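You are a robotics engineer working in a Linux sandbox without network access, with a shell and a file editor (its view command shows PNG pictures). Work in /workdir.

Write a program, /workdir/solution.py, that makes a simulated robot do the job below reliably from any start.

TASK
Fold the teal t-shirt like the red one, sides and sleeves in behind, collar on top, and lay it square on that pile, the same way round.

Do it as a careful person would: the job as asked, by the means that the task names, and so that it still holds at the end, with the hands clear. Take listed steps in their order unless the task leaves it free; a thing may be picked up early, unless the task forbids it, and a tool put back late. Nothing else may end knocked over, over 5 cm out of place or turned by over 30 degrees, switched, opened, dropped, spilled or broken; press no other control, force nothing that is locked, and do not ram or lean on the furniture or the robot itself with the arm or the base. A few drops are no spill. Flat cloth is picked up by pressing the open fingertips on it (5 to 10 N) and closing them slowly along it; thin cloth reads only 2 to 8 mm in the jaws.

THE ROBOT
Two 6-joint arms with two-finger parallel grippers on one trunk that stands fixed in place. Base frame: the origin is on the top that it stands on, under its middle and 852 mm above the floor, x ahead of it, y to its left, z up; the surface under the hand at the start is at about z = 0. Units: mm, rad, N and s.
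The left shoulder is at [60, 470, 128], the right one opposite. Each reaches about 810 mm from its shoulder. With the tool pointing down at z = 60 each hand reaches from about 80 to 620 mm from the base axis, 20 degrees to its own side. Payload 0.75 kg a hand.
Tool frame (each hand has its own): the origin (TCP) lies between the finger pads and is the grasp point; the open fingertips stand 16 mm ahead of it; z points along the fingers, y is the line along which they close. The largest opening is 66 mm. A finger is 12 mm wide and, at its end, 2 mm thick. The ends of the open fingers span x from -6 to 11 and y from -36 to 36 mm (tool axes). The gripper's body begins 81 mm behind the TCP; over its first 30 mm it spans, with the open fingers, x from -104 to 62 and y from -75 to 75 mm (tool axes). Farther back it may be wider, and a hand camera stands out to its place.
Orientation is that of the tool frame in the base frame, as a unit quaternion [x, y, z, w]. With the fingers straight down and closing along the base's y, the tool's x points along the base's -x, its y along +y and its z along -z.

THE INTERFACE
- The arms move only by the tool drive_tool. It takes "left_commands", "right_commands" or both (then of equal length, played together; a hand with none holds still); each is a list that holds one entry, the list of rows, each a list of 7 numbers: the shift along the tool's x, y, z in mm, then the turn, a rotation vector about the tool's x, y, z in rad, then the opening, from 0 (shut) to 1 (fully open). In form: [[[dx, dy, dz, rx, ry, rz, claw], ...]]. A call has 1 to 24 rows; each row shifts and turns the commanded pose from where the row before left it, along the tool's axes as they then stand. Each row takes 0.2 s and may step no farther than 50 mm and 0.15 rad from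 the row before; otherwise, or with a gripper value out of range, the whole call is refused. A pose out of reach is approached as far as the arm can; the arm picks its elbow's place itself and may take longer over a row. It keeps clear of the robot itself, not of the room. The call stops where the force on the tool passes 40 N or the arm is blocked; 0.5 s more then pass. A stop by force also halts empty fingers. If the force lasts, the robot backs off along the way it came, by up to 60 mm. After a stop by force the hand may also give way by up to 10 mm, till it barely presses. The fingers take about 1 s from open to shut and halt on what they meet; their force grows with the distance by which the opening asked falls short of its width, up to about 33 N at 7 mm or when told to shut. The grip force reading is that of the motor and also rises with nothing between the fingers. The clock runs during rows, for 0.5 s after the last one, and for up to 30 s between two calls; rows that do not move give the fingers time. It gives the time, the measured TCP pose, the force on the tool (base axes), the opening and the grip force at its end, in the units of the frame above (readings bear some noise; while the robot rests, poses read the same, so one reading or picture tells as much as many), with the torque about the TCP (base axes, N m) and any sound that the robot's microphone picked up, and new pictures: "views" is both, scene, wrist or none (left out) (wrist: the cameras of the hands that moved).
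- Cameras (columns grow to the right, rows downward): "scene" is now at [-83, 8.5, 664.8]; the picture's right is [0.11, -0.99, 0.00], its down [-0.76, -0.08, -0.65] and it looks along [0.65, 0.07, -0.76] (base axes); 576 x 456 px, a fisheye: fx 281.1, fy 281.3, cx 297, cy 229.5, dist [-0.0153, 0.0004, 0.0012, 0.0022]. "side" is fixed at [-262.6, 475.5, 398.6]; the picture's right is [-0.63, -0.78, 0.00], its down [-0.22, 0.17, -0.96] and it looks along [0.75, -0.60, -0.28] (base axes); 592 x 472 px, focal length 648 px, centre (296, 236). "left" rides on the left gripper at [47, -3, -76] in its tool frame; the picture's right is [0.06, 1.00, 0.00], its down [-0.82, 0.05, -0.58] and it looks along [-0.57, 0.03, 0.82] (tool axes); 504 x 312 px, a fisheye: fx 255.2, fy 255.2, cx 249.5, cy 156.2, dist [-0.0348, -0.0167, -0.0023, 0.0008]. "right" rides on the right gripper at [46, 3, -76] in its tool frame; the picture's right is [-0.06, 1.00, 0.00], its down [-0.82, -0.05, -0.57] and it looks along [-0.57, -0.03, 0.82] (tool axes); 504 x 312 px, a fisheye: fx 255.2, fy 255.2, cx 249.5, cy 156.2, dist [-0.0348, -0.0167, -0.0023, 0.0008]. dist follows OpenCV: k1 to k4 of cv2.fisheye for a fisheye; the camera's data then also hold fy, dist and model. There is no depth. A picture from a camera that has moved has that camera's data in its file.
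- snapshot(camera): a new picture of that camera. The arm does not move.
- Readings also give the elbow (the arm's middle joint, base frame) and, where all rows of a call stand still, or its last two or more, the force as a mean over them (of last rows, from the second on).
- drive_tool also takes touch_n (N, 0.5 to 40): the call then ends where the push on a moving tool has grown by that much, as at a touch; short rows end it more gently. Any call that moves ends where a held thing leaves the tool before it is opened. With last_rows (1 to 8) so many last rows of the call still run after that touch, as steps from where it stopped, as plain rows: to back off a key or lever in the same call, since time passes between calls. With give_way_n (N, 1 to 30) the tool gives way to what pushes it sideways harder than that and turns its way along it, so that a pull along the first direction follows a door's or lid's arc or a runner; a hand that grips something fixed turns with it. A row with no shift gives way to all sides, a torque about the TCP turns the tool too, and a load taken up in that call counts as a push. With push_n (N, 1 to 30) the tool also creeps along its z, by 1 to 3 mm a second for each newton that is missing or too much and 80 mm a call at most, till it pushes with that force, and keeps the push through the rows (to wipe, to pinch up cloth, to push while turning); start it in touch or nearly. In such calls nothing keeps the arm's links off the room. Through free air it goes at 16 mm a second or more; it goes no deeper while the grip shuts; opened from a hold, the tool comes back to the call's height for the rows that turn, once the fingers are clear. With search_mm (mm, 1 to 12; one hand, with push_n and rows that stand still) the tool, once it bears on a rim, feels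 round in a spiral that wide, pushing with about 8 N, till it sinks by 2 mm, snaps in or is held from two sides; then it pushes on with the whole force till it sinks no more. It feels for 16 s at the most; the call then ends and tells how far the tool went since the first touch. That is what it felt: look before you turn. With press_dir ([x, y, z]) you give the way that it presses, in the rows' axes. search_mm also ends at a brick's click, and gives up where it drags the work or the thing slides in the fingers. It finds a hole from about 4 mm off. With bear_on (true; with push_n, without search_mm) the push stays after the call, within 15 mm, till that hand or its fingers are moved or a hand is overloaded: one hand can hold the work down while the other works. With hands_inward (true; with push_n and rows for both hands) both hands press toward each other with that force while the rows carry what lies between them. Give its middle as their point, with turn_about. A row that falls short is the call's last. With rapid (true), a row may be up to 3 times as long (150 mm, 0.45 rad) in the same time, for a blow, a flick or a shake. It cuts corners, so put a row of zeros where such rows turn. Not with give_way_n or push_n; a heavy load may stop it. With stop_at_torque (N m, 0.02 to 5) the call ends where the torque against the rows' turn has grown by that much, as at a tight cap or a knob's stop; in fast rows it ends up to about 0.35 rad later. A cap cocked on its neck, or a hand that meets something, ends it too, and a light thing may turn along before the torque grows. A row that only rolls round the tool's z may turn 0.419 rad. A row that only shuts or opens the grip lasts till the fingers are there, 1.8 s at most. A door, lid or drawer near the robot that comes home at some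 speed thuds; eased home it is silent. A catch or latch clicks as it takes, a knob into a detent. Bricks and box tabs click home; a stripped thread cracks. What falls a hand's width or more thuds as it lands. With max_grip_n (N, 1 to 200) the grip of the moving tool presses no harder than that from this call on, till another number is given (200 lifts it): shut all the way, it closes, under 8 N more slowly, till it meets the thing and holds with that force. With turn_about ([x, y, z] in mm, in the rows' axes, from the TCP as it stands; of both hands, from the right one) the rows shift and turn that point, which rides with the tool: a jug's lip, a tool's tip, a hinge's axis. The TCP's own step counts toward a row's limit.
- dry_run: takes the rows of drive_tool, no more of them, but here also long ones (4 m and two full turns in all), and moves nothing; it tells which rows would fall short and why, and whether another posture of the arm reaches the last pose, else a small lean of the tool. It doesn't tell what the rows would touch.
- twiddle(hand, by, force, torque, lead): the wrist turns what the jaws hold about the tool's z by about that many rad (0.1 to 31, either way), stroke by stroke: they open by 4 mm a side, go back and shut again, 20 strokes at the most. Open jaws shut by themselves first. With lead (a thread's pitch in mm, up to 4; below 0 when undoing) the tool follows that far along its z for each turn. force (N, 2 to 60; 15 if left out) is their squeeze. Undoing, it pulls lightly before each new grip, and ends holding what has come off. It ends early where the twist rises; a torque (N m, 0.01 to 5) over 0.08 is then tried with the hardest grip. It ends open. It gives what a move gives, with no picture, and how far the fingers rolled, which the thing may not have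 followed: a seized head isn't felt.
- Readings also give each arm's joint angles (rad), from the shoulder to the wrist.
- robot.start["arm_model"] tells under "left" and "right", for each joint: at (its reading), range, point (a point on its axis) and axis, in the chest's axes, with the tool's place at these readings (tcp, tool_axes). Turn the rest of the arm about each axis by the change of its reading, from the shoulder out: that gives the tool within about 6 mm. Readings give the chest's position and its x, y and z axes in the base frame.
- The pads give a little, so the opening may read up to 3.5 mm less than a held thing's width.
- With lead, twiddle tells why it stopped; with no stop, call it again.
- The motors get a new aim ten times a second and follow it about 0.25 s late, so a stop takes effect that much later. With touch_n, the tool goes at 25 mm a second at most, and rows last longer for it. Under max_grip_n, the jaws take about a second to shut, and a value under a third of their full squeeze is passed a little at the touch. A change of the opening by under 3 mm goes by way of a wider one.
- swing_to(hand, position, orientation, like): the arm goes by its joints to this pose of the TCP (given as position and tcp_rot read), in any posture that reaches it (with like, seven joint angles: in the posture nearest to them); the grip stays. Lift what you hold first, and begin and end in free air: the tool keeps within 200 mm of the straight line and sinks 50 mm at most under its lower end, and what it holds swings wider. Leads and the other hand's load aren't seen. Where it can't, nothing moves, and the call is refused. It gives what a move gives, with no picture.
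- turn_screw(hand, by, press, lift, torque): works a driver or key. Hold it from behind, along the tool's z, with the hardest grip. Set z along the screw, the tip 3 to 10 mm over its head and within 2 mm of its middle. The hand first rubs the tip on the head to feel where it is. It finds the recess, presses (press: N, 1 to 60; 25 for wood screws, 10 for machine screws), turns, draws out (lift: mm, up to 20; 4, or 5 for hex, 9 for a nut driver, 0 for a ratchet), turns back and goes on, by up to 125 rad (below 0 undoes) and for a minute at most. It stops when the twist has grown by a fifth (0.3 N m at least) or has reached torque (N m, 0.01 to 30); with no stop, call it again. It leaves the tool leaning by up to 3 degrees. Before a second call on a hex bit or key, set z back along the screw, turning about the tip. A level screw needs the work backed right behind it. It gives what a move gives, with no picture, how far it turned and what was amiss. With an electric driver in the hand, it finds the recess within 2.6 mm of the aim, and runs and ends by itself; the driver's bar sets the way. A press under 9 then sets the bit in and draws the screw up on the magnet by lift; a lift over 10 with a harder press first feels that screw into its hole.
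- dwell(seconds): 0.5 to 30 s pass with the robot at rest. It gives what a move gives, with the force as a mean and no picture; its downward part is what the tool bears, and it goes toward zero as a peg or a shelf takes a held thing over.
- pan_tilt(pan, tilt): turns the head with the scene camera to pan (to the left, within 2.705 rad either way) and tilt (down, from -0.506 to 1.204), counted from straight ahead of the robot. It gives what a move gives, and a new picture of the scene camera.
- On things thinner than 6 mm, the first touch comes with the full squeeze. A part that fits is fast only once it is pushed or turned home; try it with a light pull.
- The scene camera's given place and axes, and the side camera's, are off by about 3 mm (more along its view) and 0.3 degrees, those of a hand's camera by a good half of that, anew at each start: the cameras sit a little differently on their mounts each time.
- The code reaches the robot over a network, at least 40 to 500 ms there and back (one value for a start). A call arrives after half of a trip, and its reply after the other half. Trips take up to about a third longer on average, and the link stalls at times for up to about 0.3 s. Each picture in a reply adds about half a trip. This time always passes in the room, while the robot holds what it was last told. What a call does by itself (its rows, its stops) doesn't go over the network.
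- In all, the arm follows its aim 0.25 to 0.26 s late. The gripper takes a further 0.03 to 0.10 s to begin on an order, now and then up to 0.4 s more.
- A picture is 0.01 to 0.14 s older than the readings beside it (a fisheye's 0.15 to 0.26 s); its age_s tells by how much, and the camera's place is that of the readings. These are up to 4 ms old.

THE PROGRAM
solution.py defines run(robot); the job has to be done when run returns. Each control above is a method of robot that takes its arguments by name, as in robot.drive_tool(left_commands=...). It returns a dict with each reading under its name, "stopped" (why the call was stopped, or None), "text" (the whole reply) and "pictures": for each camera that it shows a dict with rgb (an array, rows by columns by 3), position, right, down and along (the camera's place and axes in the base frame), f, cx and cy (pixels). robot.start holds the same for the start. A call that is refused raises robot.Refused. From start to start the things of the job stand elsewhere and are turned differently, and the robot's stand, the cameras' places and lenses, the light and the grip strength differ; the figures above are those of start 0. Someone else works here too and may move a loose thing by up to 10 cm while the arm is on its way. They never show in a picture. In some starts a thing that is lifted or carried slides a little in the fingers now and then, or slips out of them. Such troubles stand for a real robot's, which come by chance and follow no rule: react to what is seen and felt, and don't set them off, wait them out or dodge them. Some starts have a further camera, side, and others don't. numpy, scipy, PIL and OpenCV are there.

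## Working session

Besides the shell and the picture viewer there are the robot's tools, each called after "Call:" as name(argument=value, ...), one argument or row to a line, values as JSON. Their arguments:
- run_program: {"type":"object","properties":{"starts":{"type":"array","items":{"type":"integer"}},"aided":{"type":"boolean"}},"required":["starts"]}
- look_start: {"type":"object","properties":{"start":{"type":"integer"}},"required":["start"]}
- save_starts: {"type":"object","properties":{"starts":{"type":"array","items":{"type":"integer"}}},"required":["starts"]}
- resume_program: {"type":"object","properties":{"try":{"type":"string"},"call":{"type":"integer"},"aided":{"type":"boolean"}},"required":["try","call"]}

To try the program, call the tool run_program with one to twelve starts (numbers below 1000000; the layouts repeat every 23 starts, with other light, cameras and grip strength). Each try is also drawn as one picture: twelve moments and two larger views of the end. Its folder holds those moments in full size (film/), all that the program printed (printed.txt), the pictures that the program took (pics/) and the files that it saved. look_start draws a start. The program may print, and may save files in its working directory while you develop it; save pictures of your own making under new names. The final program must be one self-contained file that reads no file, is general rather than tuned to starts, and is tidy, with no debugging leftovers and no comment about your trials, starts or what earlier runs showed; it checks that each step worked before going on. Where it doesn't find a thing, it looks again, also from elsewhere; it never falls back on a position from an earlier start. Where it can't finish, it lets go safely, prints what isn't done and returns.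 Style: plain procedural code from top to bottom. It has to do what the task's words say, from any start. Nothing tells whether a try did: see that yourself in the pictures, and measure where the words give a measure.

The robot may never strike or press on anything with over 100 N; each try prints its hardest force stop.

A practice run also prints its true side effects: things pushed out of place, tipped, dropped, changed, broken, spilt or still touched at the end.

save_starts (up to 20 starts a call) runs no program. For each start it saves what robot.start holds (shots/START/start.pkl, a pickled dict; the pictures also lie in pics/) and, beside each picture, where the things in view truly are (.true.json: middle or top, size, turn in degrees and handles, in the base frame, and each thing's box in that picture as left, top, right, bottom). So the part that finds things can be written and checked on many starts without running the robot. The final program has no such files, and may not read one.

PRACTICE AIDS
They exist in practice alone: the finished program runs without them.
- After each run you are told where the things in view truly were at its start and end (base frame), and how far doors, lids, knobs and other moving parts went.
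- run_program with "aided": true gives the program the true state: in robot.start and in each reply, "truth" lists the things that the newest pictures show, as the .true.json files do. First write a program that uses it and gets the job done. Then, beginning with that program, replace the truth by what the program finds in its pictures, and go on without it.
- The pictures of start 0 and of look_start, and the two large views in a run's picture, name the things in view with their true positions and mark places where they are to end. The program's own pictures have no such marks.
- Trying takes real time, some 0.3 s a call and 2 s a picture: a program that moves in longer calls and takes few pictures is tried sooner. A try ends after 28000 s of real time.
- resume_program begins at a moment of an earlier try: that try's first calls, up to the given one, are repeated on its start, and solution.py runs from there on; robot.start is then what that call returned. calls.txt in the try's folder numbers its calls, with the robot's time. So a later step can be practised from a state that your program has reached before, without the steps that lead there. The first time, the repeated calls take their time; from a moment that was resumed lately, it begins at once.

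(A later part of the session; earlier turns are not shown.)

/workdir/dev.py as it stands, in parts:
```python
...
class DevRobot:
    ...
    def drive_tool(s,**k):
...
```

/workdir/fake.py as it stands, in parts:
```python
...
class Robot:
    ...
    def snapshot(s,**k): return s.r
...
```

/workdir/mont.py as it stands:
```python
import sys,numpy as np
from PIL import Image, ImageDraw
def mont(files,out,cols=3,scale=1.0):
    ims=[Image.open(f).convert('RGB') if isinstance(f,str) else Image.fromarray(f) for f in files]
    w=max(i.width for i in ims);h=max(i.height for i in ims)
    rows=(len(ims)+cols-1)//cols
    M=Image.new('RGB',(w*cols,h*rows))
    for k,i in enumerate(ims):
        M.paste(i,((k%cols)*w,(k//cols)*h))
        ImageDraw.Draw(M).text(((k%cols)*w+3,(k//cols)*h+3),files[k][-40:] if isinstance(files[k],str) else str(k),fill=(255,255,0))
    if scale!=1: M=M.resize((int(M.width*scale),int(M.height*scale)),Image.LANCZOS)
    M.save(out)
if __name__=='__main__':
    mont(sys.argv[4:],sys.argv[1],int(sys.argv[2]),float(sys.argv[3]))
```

Call:
run_program(
  starts=[115,116,117,118,119,120,121,122,123,124,125,126],
  aided=true,
)

```text
start 115: the program ran to its end; ended at 423 s after 176 calls; force stops 4, the hardest at 40 N; side effects: none; picture: runs/017_start115/film.png
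truly, at the start (base frame, mm): teal t-shirt middle [343.0, 68.0, 2.0], its own corners (two of the hem, then the upper outer ends) [[157.0, -106.0, 2.0], [122.0, 193.0, 3.0], [416.0, 308.0, 3.0], [470.0, -149.0, 3.0]], the middle of its top edge [522.0, 89.0, 2.0], 100% lying open; folded red t-shirt middle [209.0, -267.0, 30.0], turned -91.0 degrees; folded blue t-shirt middle [215.0, -274.0, 10.0], turned -93.0 degrees
truly, at the end (base frame, mm): teal t-shirt middle [401.0, -76.0, 15.0], its own corners (two of the hem, then the upper outer ends) [[481.0, -37.0, 10.0], [495.0, -104.0, 11.0], [333.0, -85.0, 6.0], [385.0, -86.0, 16.0]], the middle of its top edge [468.0, -71.0, 5.0], 25% lying open; folded red t-shirt middle [209.0, -267.0, 30.0], turned -91.0 degrees; folded blue t-shirt middle [215.0, -274.0, 10.0], turned -93.0 degrees
2 {'slip': ('half', 'left', 0.55)}
Looking again: the cloth has slipped out of the fingers.
Looking again: the fingers have missed the cloth.
Looking again: the fingers have missed the cloth.
Looking again: the fingers have missed the cloth.
Looking again: the fingers have missed the cloth.
Looking again: the fingers have missed the cloth.
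Looking again: the fingers have missed the cloth.
Looking again: the fingers have missed the cloth.
Looking again: the fingers have missed the cloth.
Looking again: the fingers have missed the cloth.
Looking again: the front of the shirt does not show on top.
Looking again: the front of the shirt does not show on top.
Looking again: the front of the shirt does not show on top.
Looking again: the front of the shirt does not show on top.
Looking again: the front of the shirt does not show on top.
Looking again: the front of the shirt does not show on top.
Looking again: the front of the shirt does not show on top.
Looking again: the front of the shirt does not show on top.
Looking again: the front of the shirt does not show on top.
Looking again: the front of the shirt does not show on top.
Not done: the teal shirt does not lie neatly on the pile (it has not come right after several goes).

start 116: the program ran to its end; ended at 233 s after 85 calls; force stops 0; side effects: none; picture: runs/017_start116/film.png
truly, at the start (base frame, mm): teal t-shirt middle [338.0, 113.0, 2.0], its own corners (two of the hem, then the upper outer ends) [[99.0, 26.0, 2.0], [185.0, 315.0, 3.0], [501.0, 305.0, 3.0], [370.0, -137.0, 3.0]], the middle of its top edge [511.0, 62.0, 2.0], 100% lying open; folded red t-shirt middle [156.0, -251.0, 30.0], turned -86.0 degrees; folded blue t-shirt middle [163.0, -256.0, 10.0], turned -88.0 degrees
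truly, at the end (base frame, mm): teal t-shirt middle [161.0, -244.0, 52.0], its own corners (two of the hem, then the upper outer ends) [[253.0, -204.0, 49.0], [257.0, -291.0, 51.0], [147.0, -230.0, 46.0], [177.0, -263.0, 50.0]], the middle of its top edge [256.0, -249.0, 49.0], 29% lying open; folded red t-shirt middle [156.0, -250.0, 30.0], turned -86.0 degrees; folded blue t-shirt middle [163.0, -256.0, 10.0], turned -88.0 degrees
7 {'slip': ('draw', 'right', 0.8)}
Looking again: the cloth has slipped out of the fingers.
Done: the teal shirt lies folded on the pile.

start 117: the program ran to its end; ended at 228 s after 90 calls; force stops 0; side effects: none; picture: runs/017_start117/film.png
truly, at the start (base frame, mm): teal t-shirt middle [367.0, 126.0, 2.0], its own corners (two of the hem, then the upper outer ends) [[187.0, -54.0, 2.0], [141.0, 244.0, 3.0], [432.0, 369.0, 3.0], [502.0, -87.0, 3.0]], the middle of its top edge [545.0, 153.0, 2.0], 100% lying open; folded red t-shirt middle [270.0, -354.0, 30.0], turned -82.0 degrees; folded blue t-shirt middle [277.0, -356.0, 10.0], turned -85.0 degrees
truly, at the end (base frame, mm): teal t-shirt middle [257.0, -353.0, 53.0], its own corners (two of the hem, then the upper outer ends) [[340.0, -290.0, 50.0], [356.0, -381.0, 50.0], [232.0, -362.0, 45.0], [254.0, -351.0, 46.0]], the middle of its top edge [355.0, -337.0, 48.0], 30% lying open; folded red t-shirt middle [270.0, -354.0, 30.0], turned -82.0 degrees; folded blue t-shirt middle [277.0, -356.0, 10.0], turned -85.0 degrees
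8 {'slip': ('side', 'right', 0.3)}
Looking again: the cloth has slipped out of the fingers.
Done: the teal shirt lies folded on the pile.

start 118: the program ran to its end; ended at 181 s after 59 calls; force stops 0; side effects: child tee is still touched; picture: runs/017_start118/film.png
truly, at the start (base frame, mm): teal t-shirt middle [319.0, 105.0, 2.0], its own corners (two of the hem, then the upper outer ends) [[100.0, -25.0, 2.0], [130.0, 275.0, 3.0], [442.0, 324.0, 3.0], [397.0, -135.0, 3.0]], the middle of its top edge [498.0, 87.0, 2.0], 100% lying open; folded red t-shirt middle [286.0, -288.0, 30.0], turned -113.0 degrees; folded blue t-shirt middle [285.0, -297.0, 10.0], turned -116.0 degrees
truly, at the end (base frame, mm): teal t-shirt middle [330.0, 333.0, 60.0], its own corners (two of the hem, then the upper outer ends) [[446.0, 339.0, 5.0], [382.0, 203.0, 11.0], [376.0, 312.0, 5.0], [243.0, 414.0, 50.0]], the middle of its top edge [310.0, 417.0, 167.0], 28% lying open; folded red t-shirt middle [286.0, -288.0, 30.0], turned -113.0 degrees; folded blue t-shirt middle [285.0, -297.0, 10.0], turned -116.0 degrees
11 {'off': [0, -28]}
Not done: the teal shirt does not lie neatly on the pile (the right hand cannot reach [418. 445.   0.]).

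start 119: the program ran to its end; ended at 207 s after 82 calls; force stops 3, the hardest at 56 N; side effects: none; picture: runs/017_start119/film.png
truly, at the start (base frame, mm): teal t-shirt middle [270.0, 17.0, 2.0], its own corners (two of the hem, then the upper outer ends) [[61.0, -128.0, 2.0], [69.0, 173.0, 3.0], [377.0, 244.0, 3.0], [365.0, -216.0, 3.0]], the middle of its top edge [450.0, 12.0, 2.0], 100% lying open; folded red t-shirt middle [352.0, -395.0, 30.0], turned -54.0 degrees; folded blue t-shirt middle [359.0, -402.0, 10.0], turned -56.0 degrees
truly, at the end (base frame, mm): teal t-shirt middle [363.0, -265.0, 30.0], its own corners (two of the hem, then the upper outer ends) [[398.0, -193.0, 10.0], [460.0, -264.0, 7.0], [355.0, -277.0, 21.0], [370.0, -273.0, 26.0]], the middle of its top edge [440.0, -230.0, 7.0], 23% lying open; folded red t-shirt middle [354.0, -394.0, 30.0], turned -54.0 degrees; folded blue t-shirt middle [361.0, -400.0, 10.0], turned -56.0 degrees
5 {'slip': ('draw', 'right', 0.4)}
Looking again: the cloth has slipped out of the fingers.
Not done: the teal shirt does not lie neatly on the pile (an arm is held up (stopped in row 6 (right hand): the force on the tool passed its limit at 56 N (the readings are from after the stop); the commanded pose is now the measured one)).

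start 120: the program ran to its end; ended at 218 s after 91 calls; force stops 0; side effects: none; picture: runs/017_start120/film.png
truly, at the start (base frame, mm): teal t-shirt middle [330.0, 115.0, 2.0], its own corners (two of the hem, then the upper outer ends) [[104.0, -2.0, 2.0], [151.0, 296.0, 3.0], [465.0, 327.0, 3.0], [394.0, -128.0, 3.0]], the middle of its top edge [508.0, 87.0, 2.0], 100% lying open; folded red t-shirt middle [275.0, -298.0, 30.0], turned -56.0 degrees; folded blue t-shirt middle [282.0, -303.0, 10.0], turned -59.0 degrees
truly, at the end (base frame, mm): teal t-shirt middle [305.0, -31.0, 13.0], its own corners (two of the hem, then the upper outer ends) [[333.0, 32.0, 10.0], [376.0, -14.0, 10.0], [302.0, -63.0, 5.0], [262.0, -29.0, 5.0]], the middle of its top edge [399.0, 36.0, 2.0], 33% lying open; folded red t-shirt middle [275.0, -298.0, 30.0], turned -56.0 degrees; folded blue t-shirt middle [282.0, -303.0, 10.0], turned -59.0 degrees
1 {'slip': ('half', 'right', 0.4)}
Looking again: the cloth has slipped out of the fingers.
Looking again: the front of the shirt does not show on top.
Looking again: the front of the shirt does not show on top.
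Looking again: the front of the shirt does not show on top.
Looking again: the front of the shirt does not show on top.
Looking again: the front of the shirt does not show on top.
Looking again: the front of the shirt does not show on top.
Looking again: the front of the shirt does not show on top.
Looking again: the front of the shirt does not show on top.
Looking again: the front of the shirt does not show on top.
Looking again: the front of the shirt does not show on top.
Looking again: the front of the shirt does not show on top.
Looking again: the front of the shirt does not show on top.
Looking again: the front of the shirt does not show on top.
Looking again: the front of the shirt does not show on top.
Not done: the teal shirt does not lie neatly on the pile (it has not come right after several goes).

start 121: the program ran to its end; ended at 220 s after 80 calls; force stops 0; side effects: none; picture: runs/017_start121/film.png
truly, at the start (base frame, mm): teal t-shirt middle [331.0, 89.0, 2.0], its own corners (two of the hem, then the upper outer ends) [[132.0, -70.0, 2.0], [120.0, 231.0, 3.0], [423.0, 323.0, 3.0], [441.0, -137.0, 3.0]], the middle of its top edge [511.0, 96.0, 2.0], 100% lying open; folded red t-shirt middle [260.0, -328.0, 30.0], turned -54.0 degrees; folded blue t-shirt middle [267.0, -334.0, 10.0], turned -57.0 degrees
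truly, at the end (base frame, mm): teal t-shirt middle [250.0, -323.0, 53.0], its own corners (two of the hem, then the upper outer ends) [[304.0, -244.0, 51.0], [341.0, -313.0, 50.0], [239.0, -322.0, 46.0], [279.0, -336.0, 53.0]], the middle of its top edge [327.0, -264.0, 48.0], 29% lying open; folded red t-shirt middle [260.0, -328.0, 30.0], turned -54.0 degrees; folded blue t-shirt middle [267.0, -334.0, 10.0], turned -57.0 degrees
6 {'slip': ('draw', 'right', 0.6)}
Looking again: the cloth has slipped out of the fingers.
Done: the teal shirt lies folded on the pile.

start 122: the program ran to its end; ended at 222 s after 84 calls; force stops 0; side effects: none; picture: runs/017_start122/film.png
truly, at the start (base frame, mm): teal t-shirt middle [353.0, 40.0, 2.0], its own corners (two of the hem, then the upper outer ends) [[146.0, -108.0, 2.0], [150.0, 193.0, 3.0], [457.0, 269.0, 3.0], [451.0, -192.0, 3.0]], the middle of its top edge [533.0, 38.0, 2.0], 100% lying open; folded red t-shirt middle [290.0, -359.0, 30.0], turned -78.0 degrees; folded blue t-shirt middle [298.0, -361.0, 10.0], turned -81.0 degrees
truly, at the end (base frame, mm): teal t-shirt middle [280.0, -357.0, 51.0], its own corners (two of the hem, then the upper outer ends) [[369.0, -279.0, 51.0], [390.0, -366.0, 53.0], [278.0, -354.0, 46.0], [310.0, -367.0, 53.0]], the middle of its top edge [361.0, -336.0, 47.0], 31% lying open; folded red t-shirt middle [290.0, -359.0, 30.0], turned -78.0 degrees; folded blue t-shirt middle [298.0, -361.0, 10.0], turned -81.0 degrees
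3 {'slip': ('half', 'right', 0.75)}
Looking again: the cloth has slipped out of the fingers.
Done: the teal shirt lies folded on the pile.

start 123: the program ran to its end; ended at 233 s after 89 calls; force stops 0; side effects: none; picture: runs/017_start123/film.png
truly, at the start (base frame, mm): teal t-shirt middle [398.0, 98.0, 2.0], its own corners (two of the hem, then the upper outer ends) [[197.0, -58.0, 2.0], [189.0, 243.0, 3.0], [493.0, 331.0, 3.0], [505.0, -129.0, 3.0]], the middle of its top edge [578.0, 103.0, 2.0], 100% lying open; folded red t-shirt middle [158.0, -220.0, 30.0], turned -83.0 degrees; folded blue t-shirt middle [165.0, -222.0, 10.0], turned -85.0 degrees
truly, at the end (base frame, mm): teal t-shirt middle [160.0, -235.0, 51.0], its own corners (two of the hem, then the upper outer ends) [[256.0, -198.0, 52.0], [264.0, -268.0, 48.0], [145.0, -223.0, 46.0], [173.0, -235.0, 53.0]], the middle of its top edge [252.0, -235.0, 47.0], 30% lying open; folded red t-shirt middle [158.0, -220.0, 30.0], turned -83.0 degrees; folded blue t-shirt middle [165.0, -222.0, 10.0], turned -85.0 degrees
9 {'slip': ('side', 'left', 0.6)}
Looking again: the cloth has slipped out of the fingers.
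Done: the teal shirt lies folded on the pile.

start 124: the program ran to its end; ended at 322 s after 133 calls; force stops 0; side effects: none; picture: runs/017_start124/film.png
truly, at the start (base frame, mm): teal t-shirt middle [374.0, 56.0, 2.0], its own corners (two of the hem, then the upper outer ends) [[166.0, -91.0, 2.0], [171.0, 210.0, 3.0], [479.0, 285.0, 3.0], [471.0, -176.0, 3.0]], the middle of its top edge [554.0, 53.0, 2.0], 100% lying open; folded red t-shirt middle [229.0, -262.0, 30.0], turned -93.0 degrees; folded blue t-shirt middle [235.0, -269.0, 10.0], turned -96.0 degrees
truly, at the end (base frame, mm): teal t-shirt middle [257.0, -223.0, 52.0], its own corners (two of the hem, then the upper outer ends) [[350.0, -210.0, 53.0], [342.0, -286.0, 51.0], [261.0, -209.0, 46.0], [290.0, -257.0, 52.0]], the middle of its top edge [351.0, -219.0, 55.0], 29% lying open; folded red t-shirt middle [257.0, -211.0, 30.0], turned -99.0 degrees; folded blue t-shirt middle [257.0, -228.0, 10.0], turned -101.0 degrees
10 {'off': [28, 0]}
Looking again: the fingers have missed the cloth.
Done: the teal shirt lies folded on the pile.

start 125: the program ran to its end; ended at 304 s after 110 calls; force stops 0; side effects: none; picture: runs/017_start125/film.png
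truly, at the start (base frame, mm): teal t-shirt middle [316.0, 115.0, 2.0], its own corners (two of the hem, then the upper outer ends) [[75.0, 36.0, 2.0], [169.0, 322.0, 3.0], [485.0, 301.0, 3.0], [340.0, -136.0, 3.0]], the middle of its top edge [487.0, 58.0, 2.0], 100% lying open; folded red t-shirt middle [151.0, -238.0, 30.0], turned -111.0 degrees; folded blue t-shirt middle [150.0, -247.0, 10.0], turned -114.0 degrees
truly, at the end (base frame, mm): teal t-shirt middle [150.0, -239.0, 53.0], its own corners (two of the hem, then the upper outer ends) [[251.0, -239.0, 50.0], [203.0, -311.0, 51.0], [127.0, -240.0, 48.0], [146.0, -261.0, 58.0]], the middle of its top edge [244.0, -275.0, 43.0], 30% lying open; folded red t-shirt middle [151.0, -238.0, 30.0], turned -111.0 degrees; folded blue t-shirt middle [150.0, -247.0, 10.0], turned -114.0 degrees
4 {'slip': ('draw', 'right', 0.15)}
Looking again: the cloth has slipped out of the fingers.
Done: the teal shirt lies folded on the pile.

start 126: the program ran to its end; ended at 219 s after 85 calls; force stops 0; side effects: none; picture: runs/017_start126/film.png
truly, at the start (base frame, mm): teal t-shirt middle [347.0, 91.0, 2.0], its own corners (two of the hem, then the upper outer ends) [[180.0, -101.0, 2.0], [114.0, 193.0, 3.0], [395.0, 338.0, 3.0], [496.0, -111.0, 3.0]], the middle of its top edge [522.0, 131.0, 2.0], 100% lying open; folded red t-shirt middle [186.0, -215.0, 30.0], turned -91.0 degrees; folded blue t-shirt middle [192.0, -222.0, 10.0], turned -93.0 degrees
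truly, at the end (base frame, mm): teal t-shirt middle [185.0, -221.0, 53.0], its own corners (two of the hem, then the upper outer ends) [[272.0, -205.0, 50.0], [271.0, -252.0, 50.0], [196.0, -201.0, 45.0], [217.0, -254.0, 59.0]], the middle of its top edge [281.0, -223.0, 48.0], 28% lying open; folded red t-shirt middle [186.0, -215.0, 30.0], turned -91.0 degrees; folded blue t-shirt middle [192.0, -222.0, 10.0], turned -93.0 degrees
0 {'slip': ('half', 'left', 0.2)}
Looking again: the cloth has slipped out of the fingers.
Done: the teal shirt lies folded on the pile.
```

View /workdir/runs/017_start118/film.png

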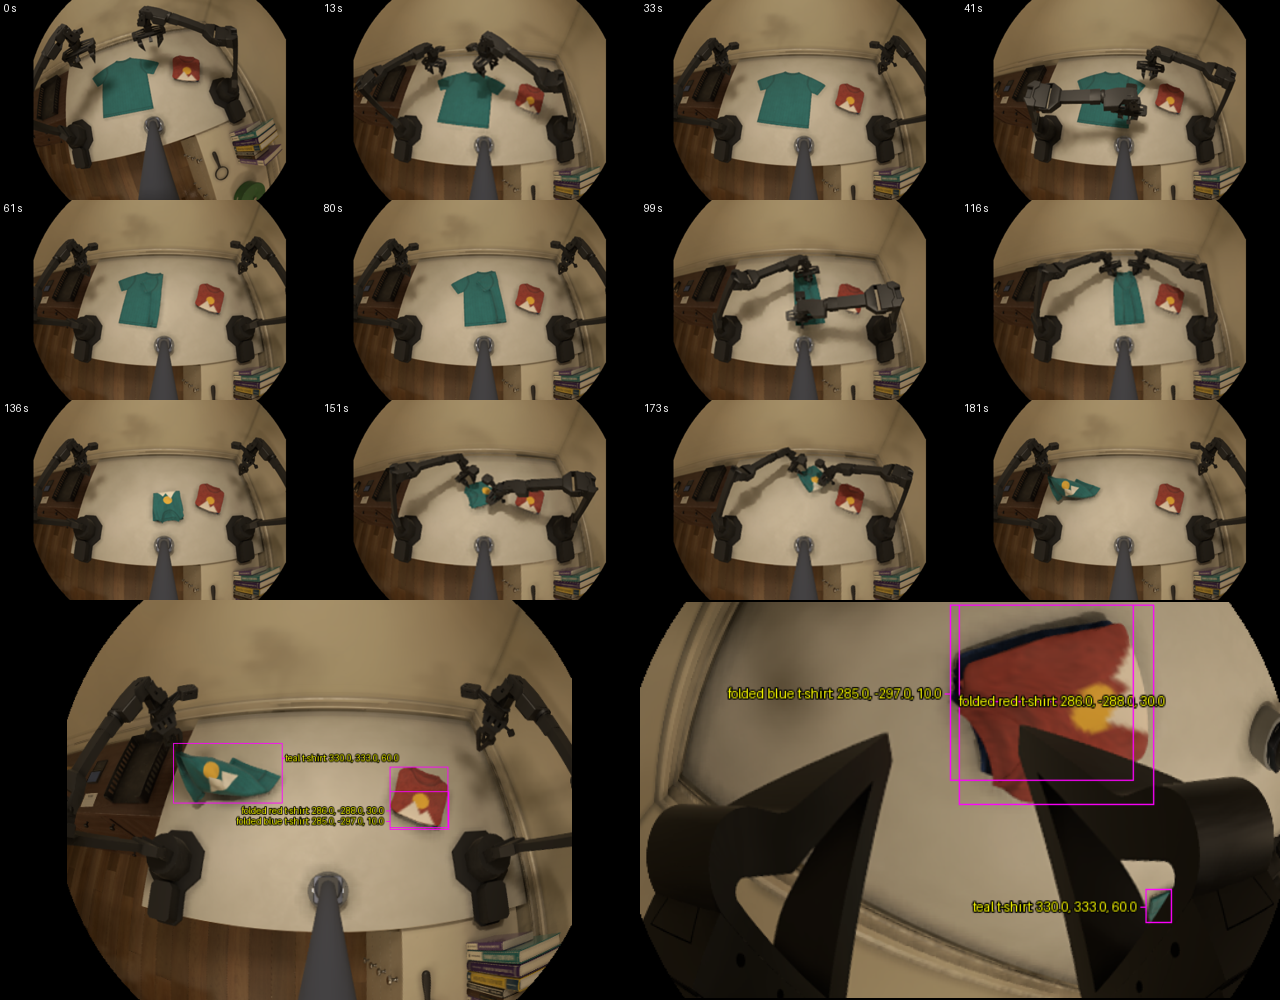

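```bash
cd /workdir && cp solution_016.py solution.py; grep -v TRUTH runs/017_start118/log.txt | tail -32 | cut -c1-220; ls runs/017_start118/pics/*.png | tail -8; ls runs/017_start118/film
```

```text
112 pinch/press_down | l [467  67  30] e[1 0 9] F[ 2 -1  5] w37.2 | r [481 -73  30] e[3 0 9] F[5 2 6] w37.4 
114 pinch/press_down | l [467  67   3] e[-3  3  6] F[ 4 -2 18] w37.4 | r [481 -73   3] e[ 0 -4  5] F[10  5 16] w37.6 
116 fold_in_half/pinch | l [469  51   3] e[1 5 2] F[-12  13   8] w5.5 | r [479 -56   2] e[ 0 -8  2] F[-14 -15   6] w4.0 
117 fold_in_half/pinch | l [469  51  14] e[ 1  3 -4] F[-4  4 -5] w4.8 | r [479 -56  14] e[-2 -3 -4] F[-7 -6 -5] w3.5 
123 fold_in_half/swing_over | l [243  34  90] e[ 2 -1  2] F[  6 -10  -4] w3.3 | r [252 -85  90] e[4 0 4] F[10 11 -2] w2.0 
126 fold_in_half/swing_over | l [171  27  25] e[ 3 -2  7] F[ 1 -2  6] w3.3 | r [179 -92  25] e[ 5  1 10] F[2 3 7] w2.0 
129 swing_over/release | l [168  60  85] e[-1  0 -4] F[-1 -1 -9] w23.8 | r [ 182 -125   85] e[-2 -2 -3] F[ -1   0 -10] w23.5 
134 look/park | l [320 410 230] e[-4  0  0] F[-8  2 -7] w39.6 | r [ 320 -410  230] e[-5 -1 -1] F[-10  -2  -9] w39.6 
SAVED s2 at 133.7
136 look/park | l [320 410 230] e[-3  0  0] F[-8  1 -7] w39.6 | r [ 320 -410  230] e[-4 -2  0] F[-9 -1 -9] w39.6 
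turn [233.66 -21.62] -2.6550979600561613 [457.93 -55.02]
139 turn_round/slide | l [255 220 130] e[ 0 -1  5] F[1 2 6] w41.8 | r [ 299 -242  130] e[ 1 -3  7] F[2 0 7] w41.6 
142 slide/press_down | l [190  31  93] e[0 2 1] F[-1 11 -2] w41.8 | r [277 -74  93] e[ 1 -5  3] F[-10 -12  -3] w41.6 
unmoved 1.0 [0.49 1.22]
143 slide/press_down | l [190  31  35] e[ 1 -2  6] F[ 0 -1  6] w41.8 | r [277 -74  35] e[2 0 9] F[4 2 5] w41.6 
145 slide/press_down | l [190  31   8] e[1 1 5] F[-1  3 13] w41.6 | r [277 -74   8] e[ 1 -1  4] F[3 3 9] w41.6 
151 turn_round/slide | l [375  73  34] e[-3  2 -8] F[-8  5 -3] w41.8 | r [285 -33  34] e[ -2  -7 -15] F[ 0 -2 -9] w41.6 
152 turn_round/slide | l [375  73  60] e[ -2   1 -10] F[-1 -1 -7] w41.8 | r [285 -33  60] e[-1 -3 -5] F[ 0 -1 -8] w41.6 
157 look/park | l [320 410 230] e[ 0 -3 -1] F[10 -3  3] w40.7 | r [ 320 -410  230] e[-3 -1 -3] F[ -6   0 -10] w40.7 
turn [325.2   17.57] -1.3500790615087264 [458.14 -55.26]
160 turn_round/slide | l [300 240 130] e[0 1 5] F[1 1 6] w41.8 | r [ 345 -222  130] e[ 2 -2  6] F[1 0 5] w41.6 
162 slide/press_down | l [281  69  93] e[0 3 1] F[-3 10  0] w41.8 | r [369 -34  93] e[ 0 -2  4] F[-14 -16  -4] w41.6 
unmoved 0.0 [0.09 0.21]
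164 slide/press_down | l [281  69  35] e[ 2 -1  8] F[ 1 -1  6] w41.8 | r [369 -34  35] e[ 1  0 10] F[4 4 5] w41.6 
166 slide/press_down | l [281  69   8] e[1 3 3] F[ 2 -2 11] w41.6 | r [369 -34   8] e[ 1 -2  3] F[6 6 9] w41.6 
167 slide/press_down | l [281  69   4] e[1 1 7] F[-1  3 14] w41.6 | r [369 -34   4] e[ 2 -2  7] F[ 4  3 12] w41.4 
174 turn_round/slide | l [503  -3  20] e[-3 -1 -2] F[11 -8  6] w41.8 | r [ 413 -108   20] e[-3 -2 -9] F[-1  1 -4] w41.6 
175 turn_round/slide | l [503  -3  60] e[ -2   0 -12] F[ 22 -16  -2] w41.8 | r [ 413 -108   60] e[-3 -2 -7] F[ -1  -3 -10] w41.6 
179 look/park | l [320 410 230] e[ 1 -2 -3] F[ 9 -3  3] w40.7 | r [ 320 -410  230] e[-2  0 -3] F[  0   1 -10] w40.7 
turn [388.38 506.42] -0.8624868744721561 [457.96 -55.23]
Trouble the right hand cannot reach [418. 445.   0.]
181 give_up/park | l [320 410 230] e[ 0 -1 -3] F[10 -3  2] w40.7 | r [ 320 -410  230] e[-2 -1 -2] F[ 0  1 -7] w40.7 
runs/017_start118/pics/051_scene.png
runs/017_start118/pics/052_side.png
runs/017_start118/pics/053_scene.png
runs/017_start118/pics/055_scene.png
runs/017_start118/pics/061_scene.png
runs/017_start118/pics/063_scene.png
runs/017_start118/pics/070_scene.png
runs/017_start118/pics/071_scene.png
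00_0s.png
01_13s.png
02_33s.png
03_41s.png
04_61s.png
05_80s.png
06_99s.png
07_116s.png
08_136s.png
09_151s.png
10_173s.png
11_181s.png
```

```bash
cd /workdir && python3 - <<'E'
import cv2,numpy as np
from PIL import Image
d='runs/017_start118/'
ims=[]
for f,c in [('pics/053_scene.png',(335,235)),('pics/055_scene.png',(335,235)),('film/09_151s.png',(320,215)),('pics/061_scene.png',(300,200)),('pics/063_scene.png',(300,200)),('film/10_173s.png',(350,180)),('pics/070_scene.png',(130,175))]:
    im=np.array(Image.open(d+f).convert('RGB'));print(im.shape)
    x,y=c;im=im[y-60:y+60,x-80:x+40 if 0 else x+60]
    im=np.clip((im/255.)**.7*300,0,255).astype(np.uint8)
    ims.append(cv2.resize(im,None,fx=3,fy=3,interpolation=cv2.INTER_CUBIC))
from mont import mont
mont(ims,'m1.png',3)
E
grep TRUTH runs/017_start118/log.txt | tail -5 | cut -c1-600
```

```text
(456, 576, 3)
(456, 576, 3)
(400, 640, 3)
(456, 576, 3)
(456, 576, 3)
(400, 640, 3)
(456, 576, 3)
TRUTH {'name': 'teal t-shirt', 'centre': [323.0, -15.0, 7.0], 'corners': [[491.0, 78.0, 10.0], [115.0, 48.0, 2.0], [131.0, -115.0, 13.0], [504.0, -72.0, 11.0]], 'top_z': 22.0, 'own_corners': [[129.0, -61.0, 17.0], [127.0, -3.0, 13.0], [428.0, -64.0, 22.0], [404.0, 32.0, 16.0]], 'lies_open': 0.52, 'neck': [502.0, 3.0, 2.0]}
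TRUTH {'name': 'teal t-shirt', 'centre': [239.0, -19.0, 14.0], 'corners': [[316.0, 67.0, 4.0], [141.0, 61.0, 12.0], [153.0, -107.0, 13.0], [330.0, -95.0, 25.0]], 'top_z': 36.0, 'own_corners': [[152.0, -54.0, 14.0], [150.0, 9.0, 9.0], [257.0, -41.0, 5.0], [214.0, 12.0, 13.0]], 'lies_open': 0.27, 'neck': [144.0, -33.0, 7.0]}
TRUTH {'name': 'teal t-shirt', 'centre': [239.0, -19.0, 14.0], 'corners': [[316.0, 67.0, 4.0], [141.0, 61.0, 12.0], [153.0, -107.0, 13.0], [330.0, -95.0, 25.0]], 'top_z': 36.0, 'own_corners': [[152.0, -54.0, 14.0], [150.0, 9.0, 9.0], [257.0, -41.0, 5.0], [214.0, 12.0, 13.0]], 'lies_open': 0.27, 'neck': [144.0, -33.0, 7.0]}
TRUTH {'name': 'teal t-shirt', 'centre': [324.0, 7.0, 13.0], 'corners': [[381.0, 120.0, 12.0], [218.0, 69.0, 13.0], [275.0, -96.0, 14.0], [425.0, -45.0, 3.0]], 'top_z': 31.0, 'own_corners': [[269.0, 84.0, 11.0], [331.0, 100.0, 9.0], [306.0, -14.0, 5.0], [348.0, 39.0, 14.0]], 'lies_open': 0.27, 'neck': [285.0, 96.0, 8.0]}
TRUTH {'name': 'teal t-shirt', 'centre': [330.0, 334.0, 60.0], 'corners': [[317.0, 443.0, 124.0], [242.0, 437.0, 54.0], [313.0, 178.0, 12.0], [361.0, 153.0, 12.0]], 'top_z': 234.0, 'own_corners': [[446.0, 339.0, 5.0], [382.0, 203.0, 11.0], [376.0, 312.0, 5.0], [242.0, 437.0, 54.0]], 'lies_open': 0.29, 'neck': [310.0, 417.0, 167.0]}
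```

View /workdir/m1.png

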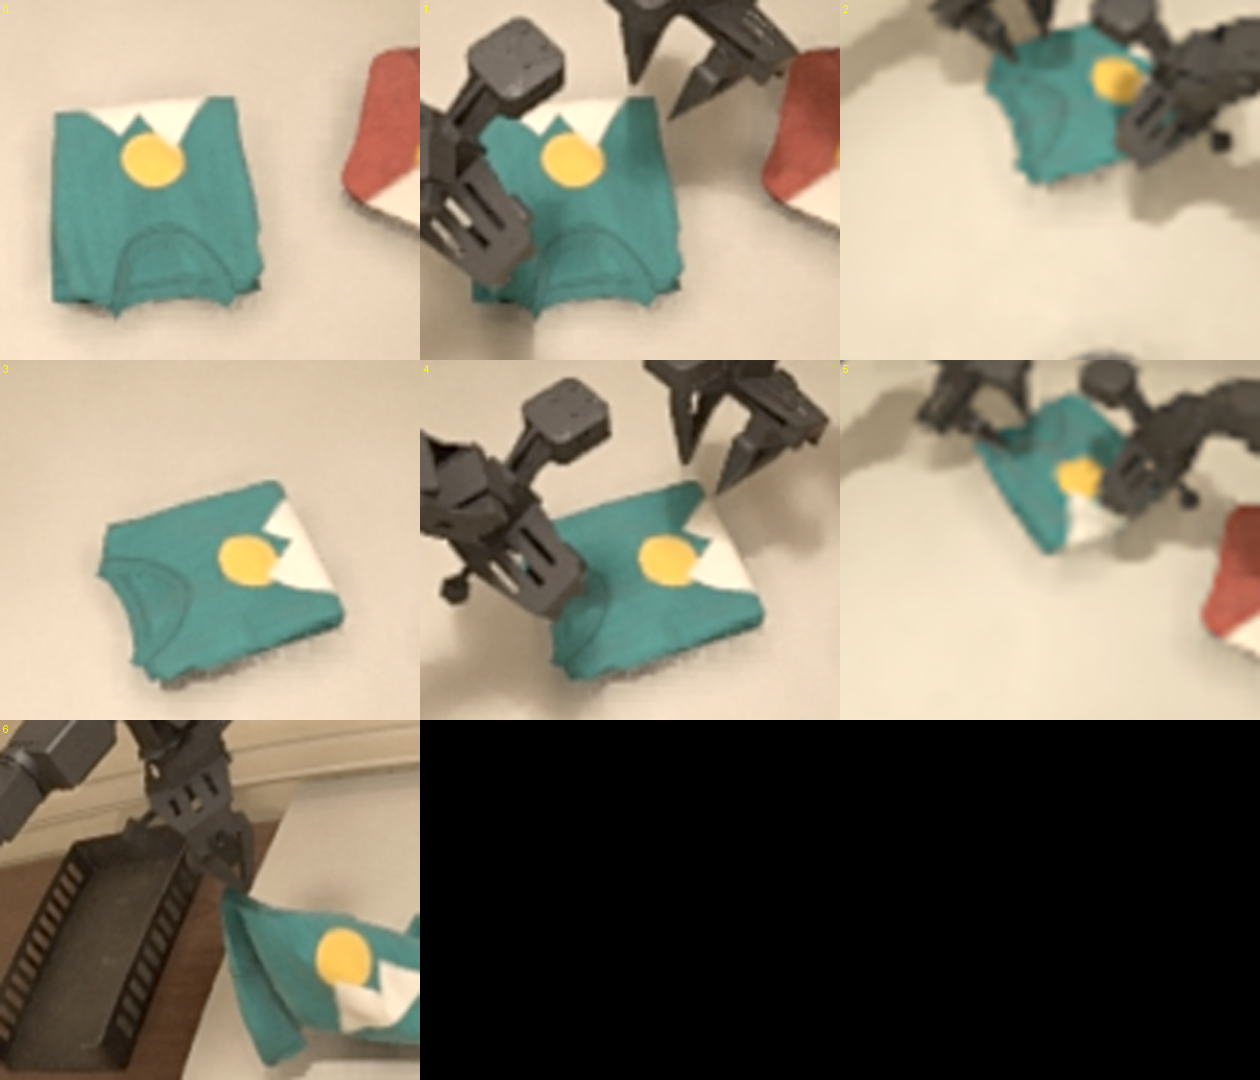

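```bash
cd /workdir && tail -12 runs/017_start118/calls.txt | cut -c1-150; cat > solution.py <<'E'
def run(robot):
    for c in ("left","right","scene","side"):
        try: robot.snapshot(camera=c)
        except Exception as e: print(e)
    print(robot.start["left_position"],robot.start["left_tcp_rot"])
E
```

```text
48 151.1 s drive_tool
49 152.4 s drive_tool
50 156.6 s drive_tool
51 159.9 s drive_tool
52 162.3 s drive_tool
53 164.1 s drive_tool
54 166.1 s drive_tool
55 167.4 s drive_tool
56 173.5 s drive_tool
57 175.0 s drive_tool
58 179.2 s drive_tool
59 180.7 s drive_tool
```

Call:
resume_program(
  try="017_start118",
  call=57,
  aided=true,
)

```text
start 118: the program ran to its end; ended at 177 s after 4 calls; force stops 0; side effects: child tee is still touched; picture: runs/018_start118/film.png
truly, at the start (base frame, mm): teal t-shirt middle [319.0, 105.0, 2.0], its own corners (two of the hem, then the upper outer ends) [[100.0, -25.0, 2.0], [130.0, 275.0, 3.0], [442.0, 324.0, 3.0], [397.0, -135.0, 3.0]], the middle of its top edge [498.0, 87.0, 2.0], 100% lying open; folded red t-shirt middle [286.0, -288.0, 30.0], turned -113.0 degrees; folded blue t-shirt middle [285.0, -297.0, 10.0], turned -116.0 degrees
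truly, at the end (base frame, mm): teal t-shirt middle [438.0, -61.0, 12.0], its own corners (two of the hem, then the upper outer ends) [[503.0, 3.0, 11.0], [529.0, -44.0, 9.0], [413.0, -47.0, 5.0], [474.0, -78.0, 15.0]], the middle of its top edge [516.0, -12.0, 8.0], 27% lying open; folded red t-shirt middle [286.0, -288.0, 30.0], turned -113.0 degrees; folded blue t-shirt middle [285.0, -297.0, 10.0], turned -116.0 degrees
[496.9, 7.1, 63.8] [0.863, 0.391, -0.161, 0.278]
```

```bash
cd /workdir && ls runs/018_start118/pics/*.png && python3 - <<'E'
import cv2,numpy as np,glob
from PIL import Image
from mont import mont
ims=[]
for f in sorted(glob.glob('runs/018_start118/pics/*.png'))[-4:]:
    im=np.array(Image.open(f).convert('RGB'))
    if 'scene' in f: im=cv2.resize(im[110:250,240:440],None,fx=3.5,fy=3.5,interpolation=cv2.INTER_CUBIC)
    else: im=cv2.resize(im,None,fx=1.3,fy=1.3,interpolation=cv2.INTER_CUBIC)
    ims.append(np.clip((im/255.)**.7*300,0,255).astype(np.uint8))
mont(ims,'m1.png',2)
E
```

```text
runs/018_start118/pics/080_left.png
runs/018_start118/pics/081_right.png
runs/018_start118/pics/082_scene.png
runs/018_start118/pics/083_side.png
```

View /workdir/m1.png

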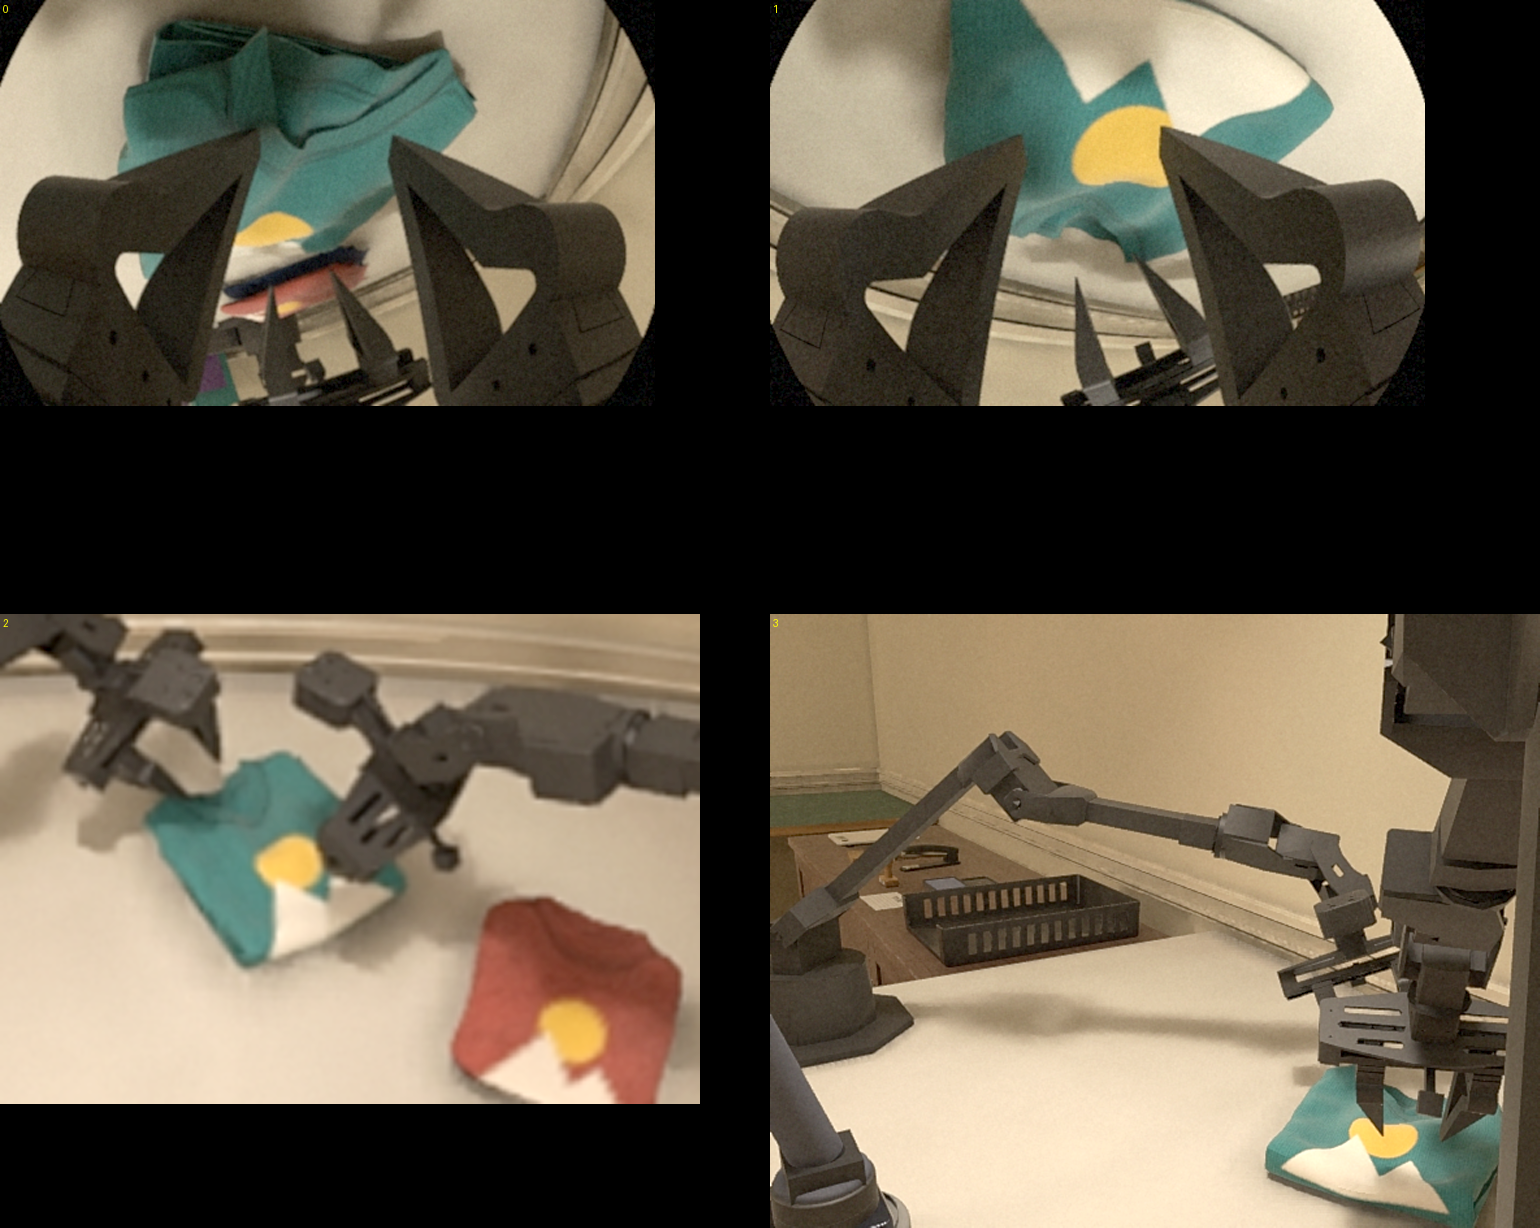

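```bash
cd /workdir && cat > solution.py <<'E'
def tr(r):
    print(r["left_position"],[ (t['top_z'],t['neck']) for t in r.get('truth',[]) if 'teal' in t['name']])
def run(robot):
    c=42/66;z=[[0,0,0,0,0,0,c]]
    for k in range(3):
        tr(robot.drive_tool(left_commands=[[[0,0,-12,0,0,0,c]]*2],right_commands=[z*2],views="both"))
E
cat > vw.py <<'E'
import cv2,numpy as np,glob,sys
from PIL import Image
from mont import mont
ims=[]
d=sorted(glob.glob('runs/*'))[-1]
for f in sorted(glob.glob(d+'/pics/*.png')):
    if 'side' in f: continue
    im=np.array(Image.open(f).convert('RGB'))
    if 'scene' in f: im=cv2.resize(im[110:235,220:420],None,fx=2.5,fy=2.5,interpolation=cv2.INTER_CUBIC)
    if 'right' in f: im=cv2.resize(im[156:,150:402],None,fx=2,fy=2,interpolation=cv2.INTER_CUBIC)
    ims.append(np.clip((im/255.)**.7*300,0,255).astype(np.uint8))
mont(ims,'m1.png',3)
E
```

```text
(no output)
```

Call:
resume_program(
  try="017_start118",
  call=57,
  aided=true,
)

```text
start 118: the program ran to its end; ended at 181 s after 3 calls; force stops 0; side effects: child tee is still touched; picture: runs/019_start118/film.png
truly, at the start (base frame, mm): teal t-shirt middle [319.0, 105.0, 2.0], its own corners (two of the hem, then the upper outer ends) [[100.0, -25.0, 2.0], [130.0, 275.0, 3.0], [442.0, 324.0, 3.0], [397.0, -135.0, 3.0]], the middle of its top edge [498.0, 87.0, 2.0], 100% lying open; folded red t-shirt middle [286.0, -288.0, 30.0], turned -113.0 degrees; folded blue t-shirt middle [285.0, -297.0, 10.0], turned -116.0 degrees
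truly, at the end (base frame, mm): teal t-shirt middle [447.0, -39.0, 20.0], its own corners (two of the hem, then the upper outer ends) [[515.0, 11.0, 13.0], [538.0, -42.0, 10.0], [423.0, -28.0, 5.0], [483.0, -65.0, 15.0]], the middle of its top edge [514.0, 23.0, 43.0], 26% lying open; folded red t-shirt middle [286.0, -288.0, 30.0], turned -113.0 degrees; folded blue t-shirt middle [285.0, -297.0, 10.0], turned -116.0 degrees
[499.5, 21.6, 82.9] [(58.0, [518.0, -7.0, 9.0])]
[499.8, 35.6, 104.0] [(80.0, [521.0, 6.0, 28.0])]
[501.6, 50.5, 122.2] [(99.0, [514.0, 23.0, 43.0])]
```

```bash
cd /workdir && python3 vw.py
```

```text
(no output)
```

View /workdir/m1.png

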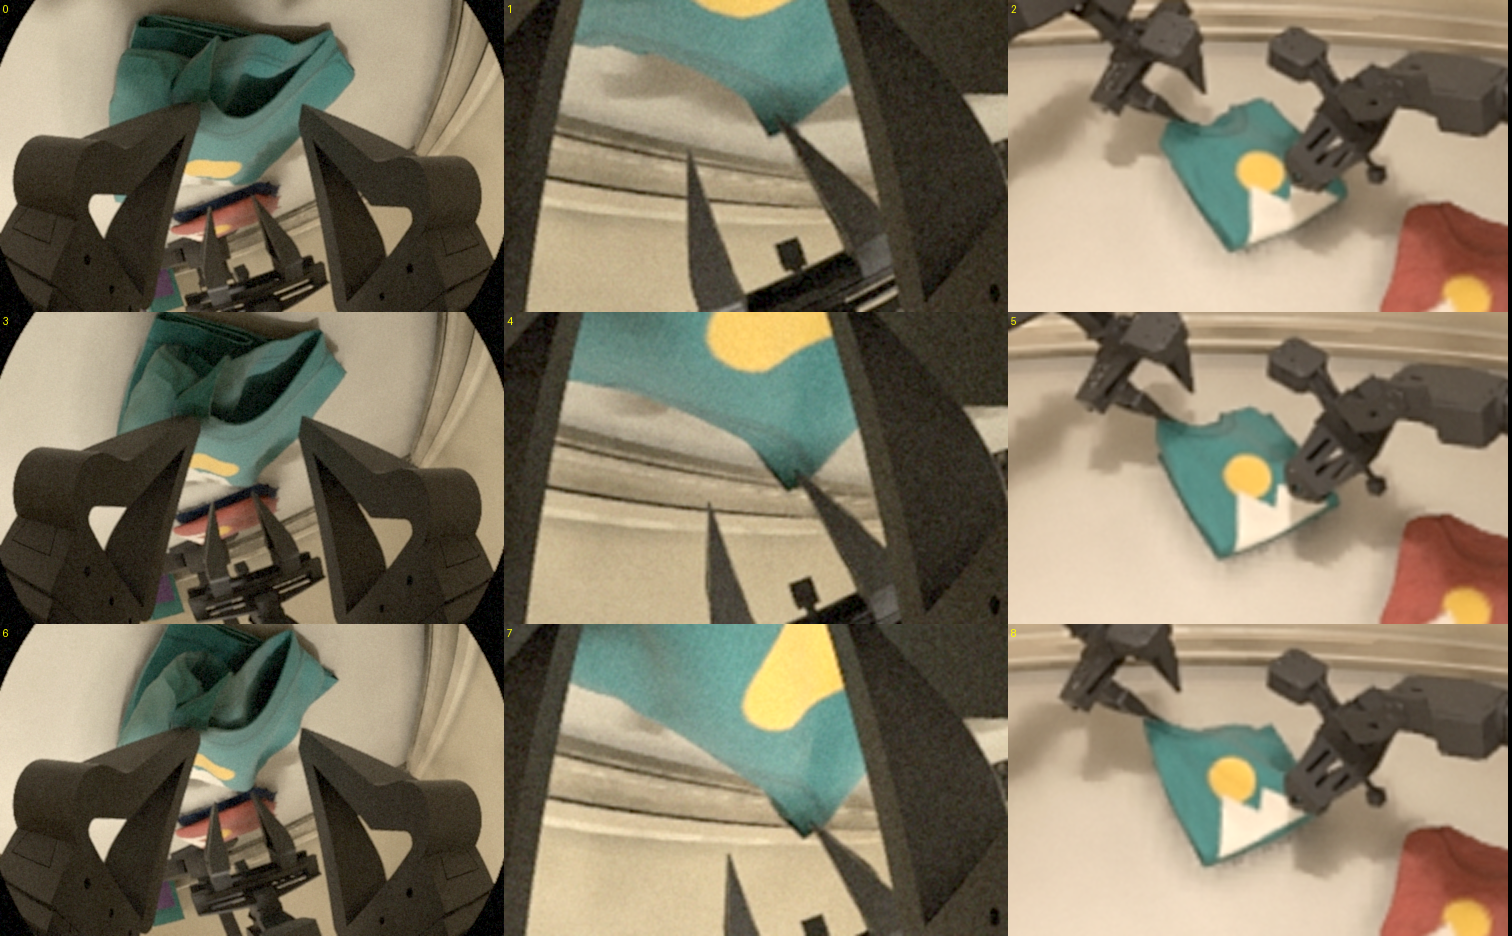

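```bash
cd /workdir && cat > solution.py <<'E'
def tr(n,r):
    print(n,r["left_position"],r["left_width"],[ (t['top_z'],t['neck']) for t in r.get('truth',[]) if 'teal' in t['name']])
def run(robot):
    c=42/66;z=[[0,0,0,0,0,0,c]]
    go=lambda n,rows,**k:tr(n,robot.drive_tool(left_commands=[rows],views="scene",**k))
    go('back',[[0,0,-12,0,0,0,c]]*2)
    go('open',[[0,0,0,0,0,0,1]]*3)
    go('close',[[0,0,0,0,0,0,.3]]*2+z*2)
    go('roll',[[0,0,0,0,0,.14,c]]*6+z*2)
    go('rollback',[[0,0,0,0,0,-.14,c]]*12+z*2)
    go('rollback',[[0,0,0,0,0,.14,c]]*6+z*2)
    go('pitch',[[0,0,0,0,.14,0,c]]*4+z*2)
    go('pitch',[[0,0,0,0,-.14,0,c]]*4+z*2)
    go('shake',[[0,0,-40,0,0,0,c],[0,0,40,0,0,0,c]]*3+z*2)
E
```

```text
(no output)
```

Call:
resume_program(
  try="017_start118",
  call=57,
  aided=true,
)

```text
start 118: the program ran to its end; ended at 198 s after 9 calls; force stops 0; side effects: child tee is still touched; picture: runs/020_start118/film.png
truly, at the start (base frame, mm): teal t-shirt middle [319.0, 105.0, 2.0], its own corners (two of the hem, then the upper outer ends) [[100.0, -25.0, 2.0], [130.0, 275.0, 3.0], [442.0, 324.0, 3.0], [397.0, -135.0, 3.0]], the middle of its top edge [498.0, 87.0, 2.0], 100% lying open; folded red t-shirt middle [286.0, -288.0, 30.0], turned -113.0 degrees; folded blue t-shirt middle [285.0, -297.0, 10.0], turned -116.0 degrees
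truly, at the end (base frame, mm): teal t-shirt middle [444.0, -53.0, 15.0], its own corners (two of the hem, then the upper outer ends) [[513.0, 3.0, 13.0], [536.0, -46.0, 10.0], [420.0, -38.0, 5.0], [479.0, -74.0, 14.0]], the middle of its top edge [523.0, 3.0, 19.0], 27% lying open; folded red t-shirt middle [286.0, -288.0, 30.0], turned -113.0 degrees; folded blue t-shirt middle [285.0, -297.0, 10.0], turned -116.0 degrees
back [499.5, 21.6, 82.9] 41.8 [(58.0, [518.0, -7.0, 9.0])]
open [499.0, 22.9, 83.1] 65.8 [(55.0, [517.0, -5.0, 14.0])]
close [498.7, 23.5, 83.0] 42.5 [(57.0, [519.0, -7.0, 8.0])]
roll [498.4, 23.2, 84.3] 42.5 [(57.0, [528.0, -8.0, 7.0])]
rollback [499.0, 23.4, 86.6] 42.5 [(73.0, [524.0, -11.0, 25.0])]
rollback [499.4, 23.7, 88.0] 42.5 [(64.0, [527.0, -7.0, 14.0])]
pitch [499.9, 23.8, 98.4] 42.5 [(83.0, [527.0, -2.0, 30.0])]
pitch [498.7, 21.9, 102.2] 42.5 [(77.0, [525.0, -2.0, 20.0])]
shake [499.4, 23.0, 105.7] 42.5 [(80.0, [523.0, 3.0, 19.0])]
```

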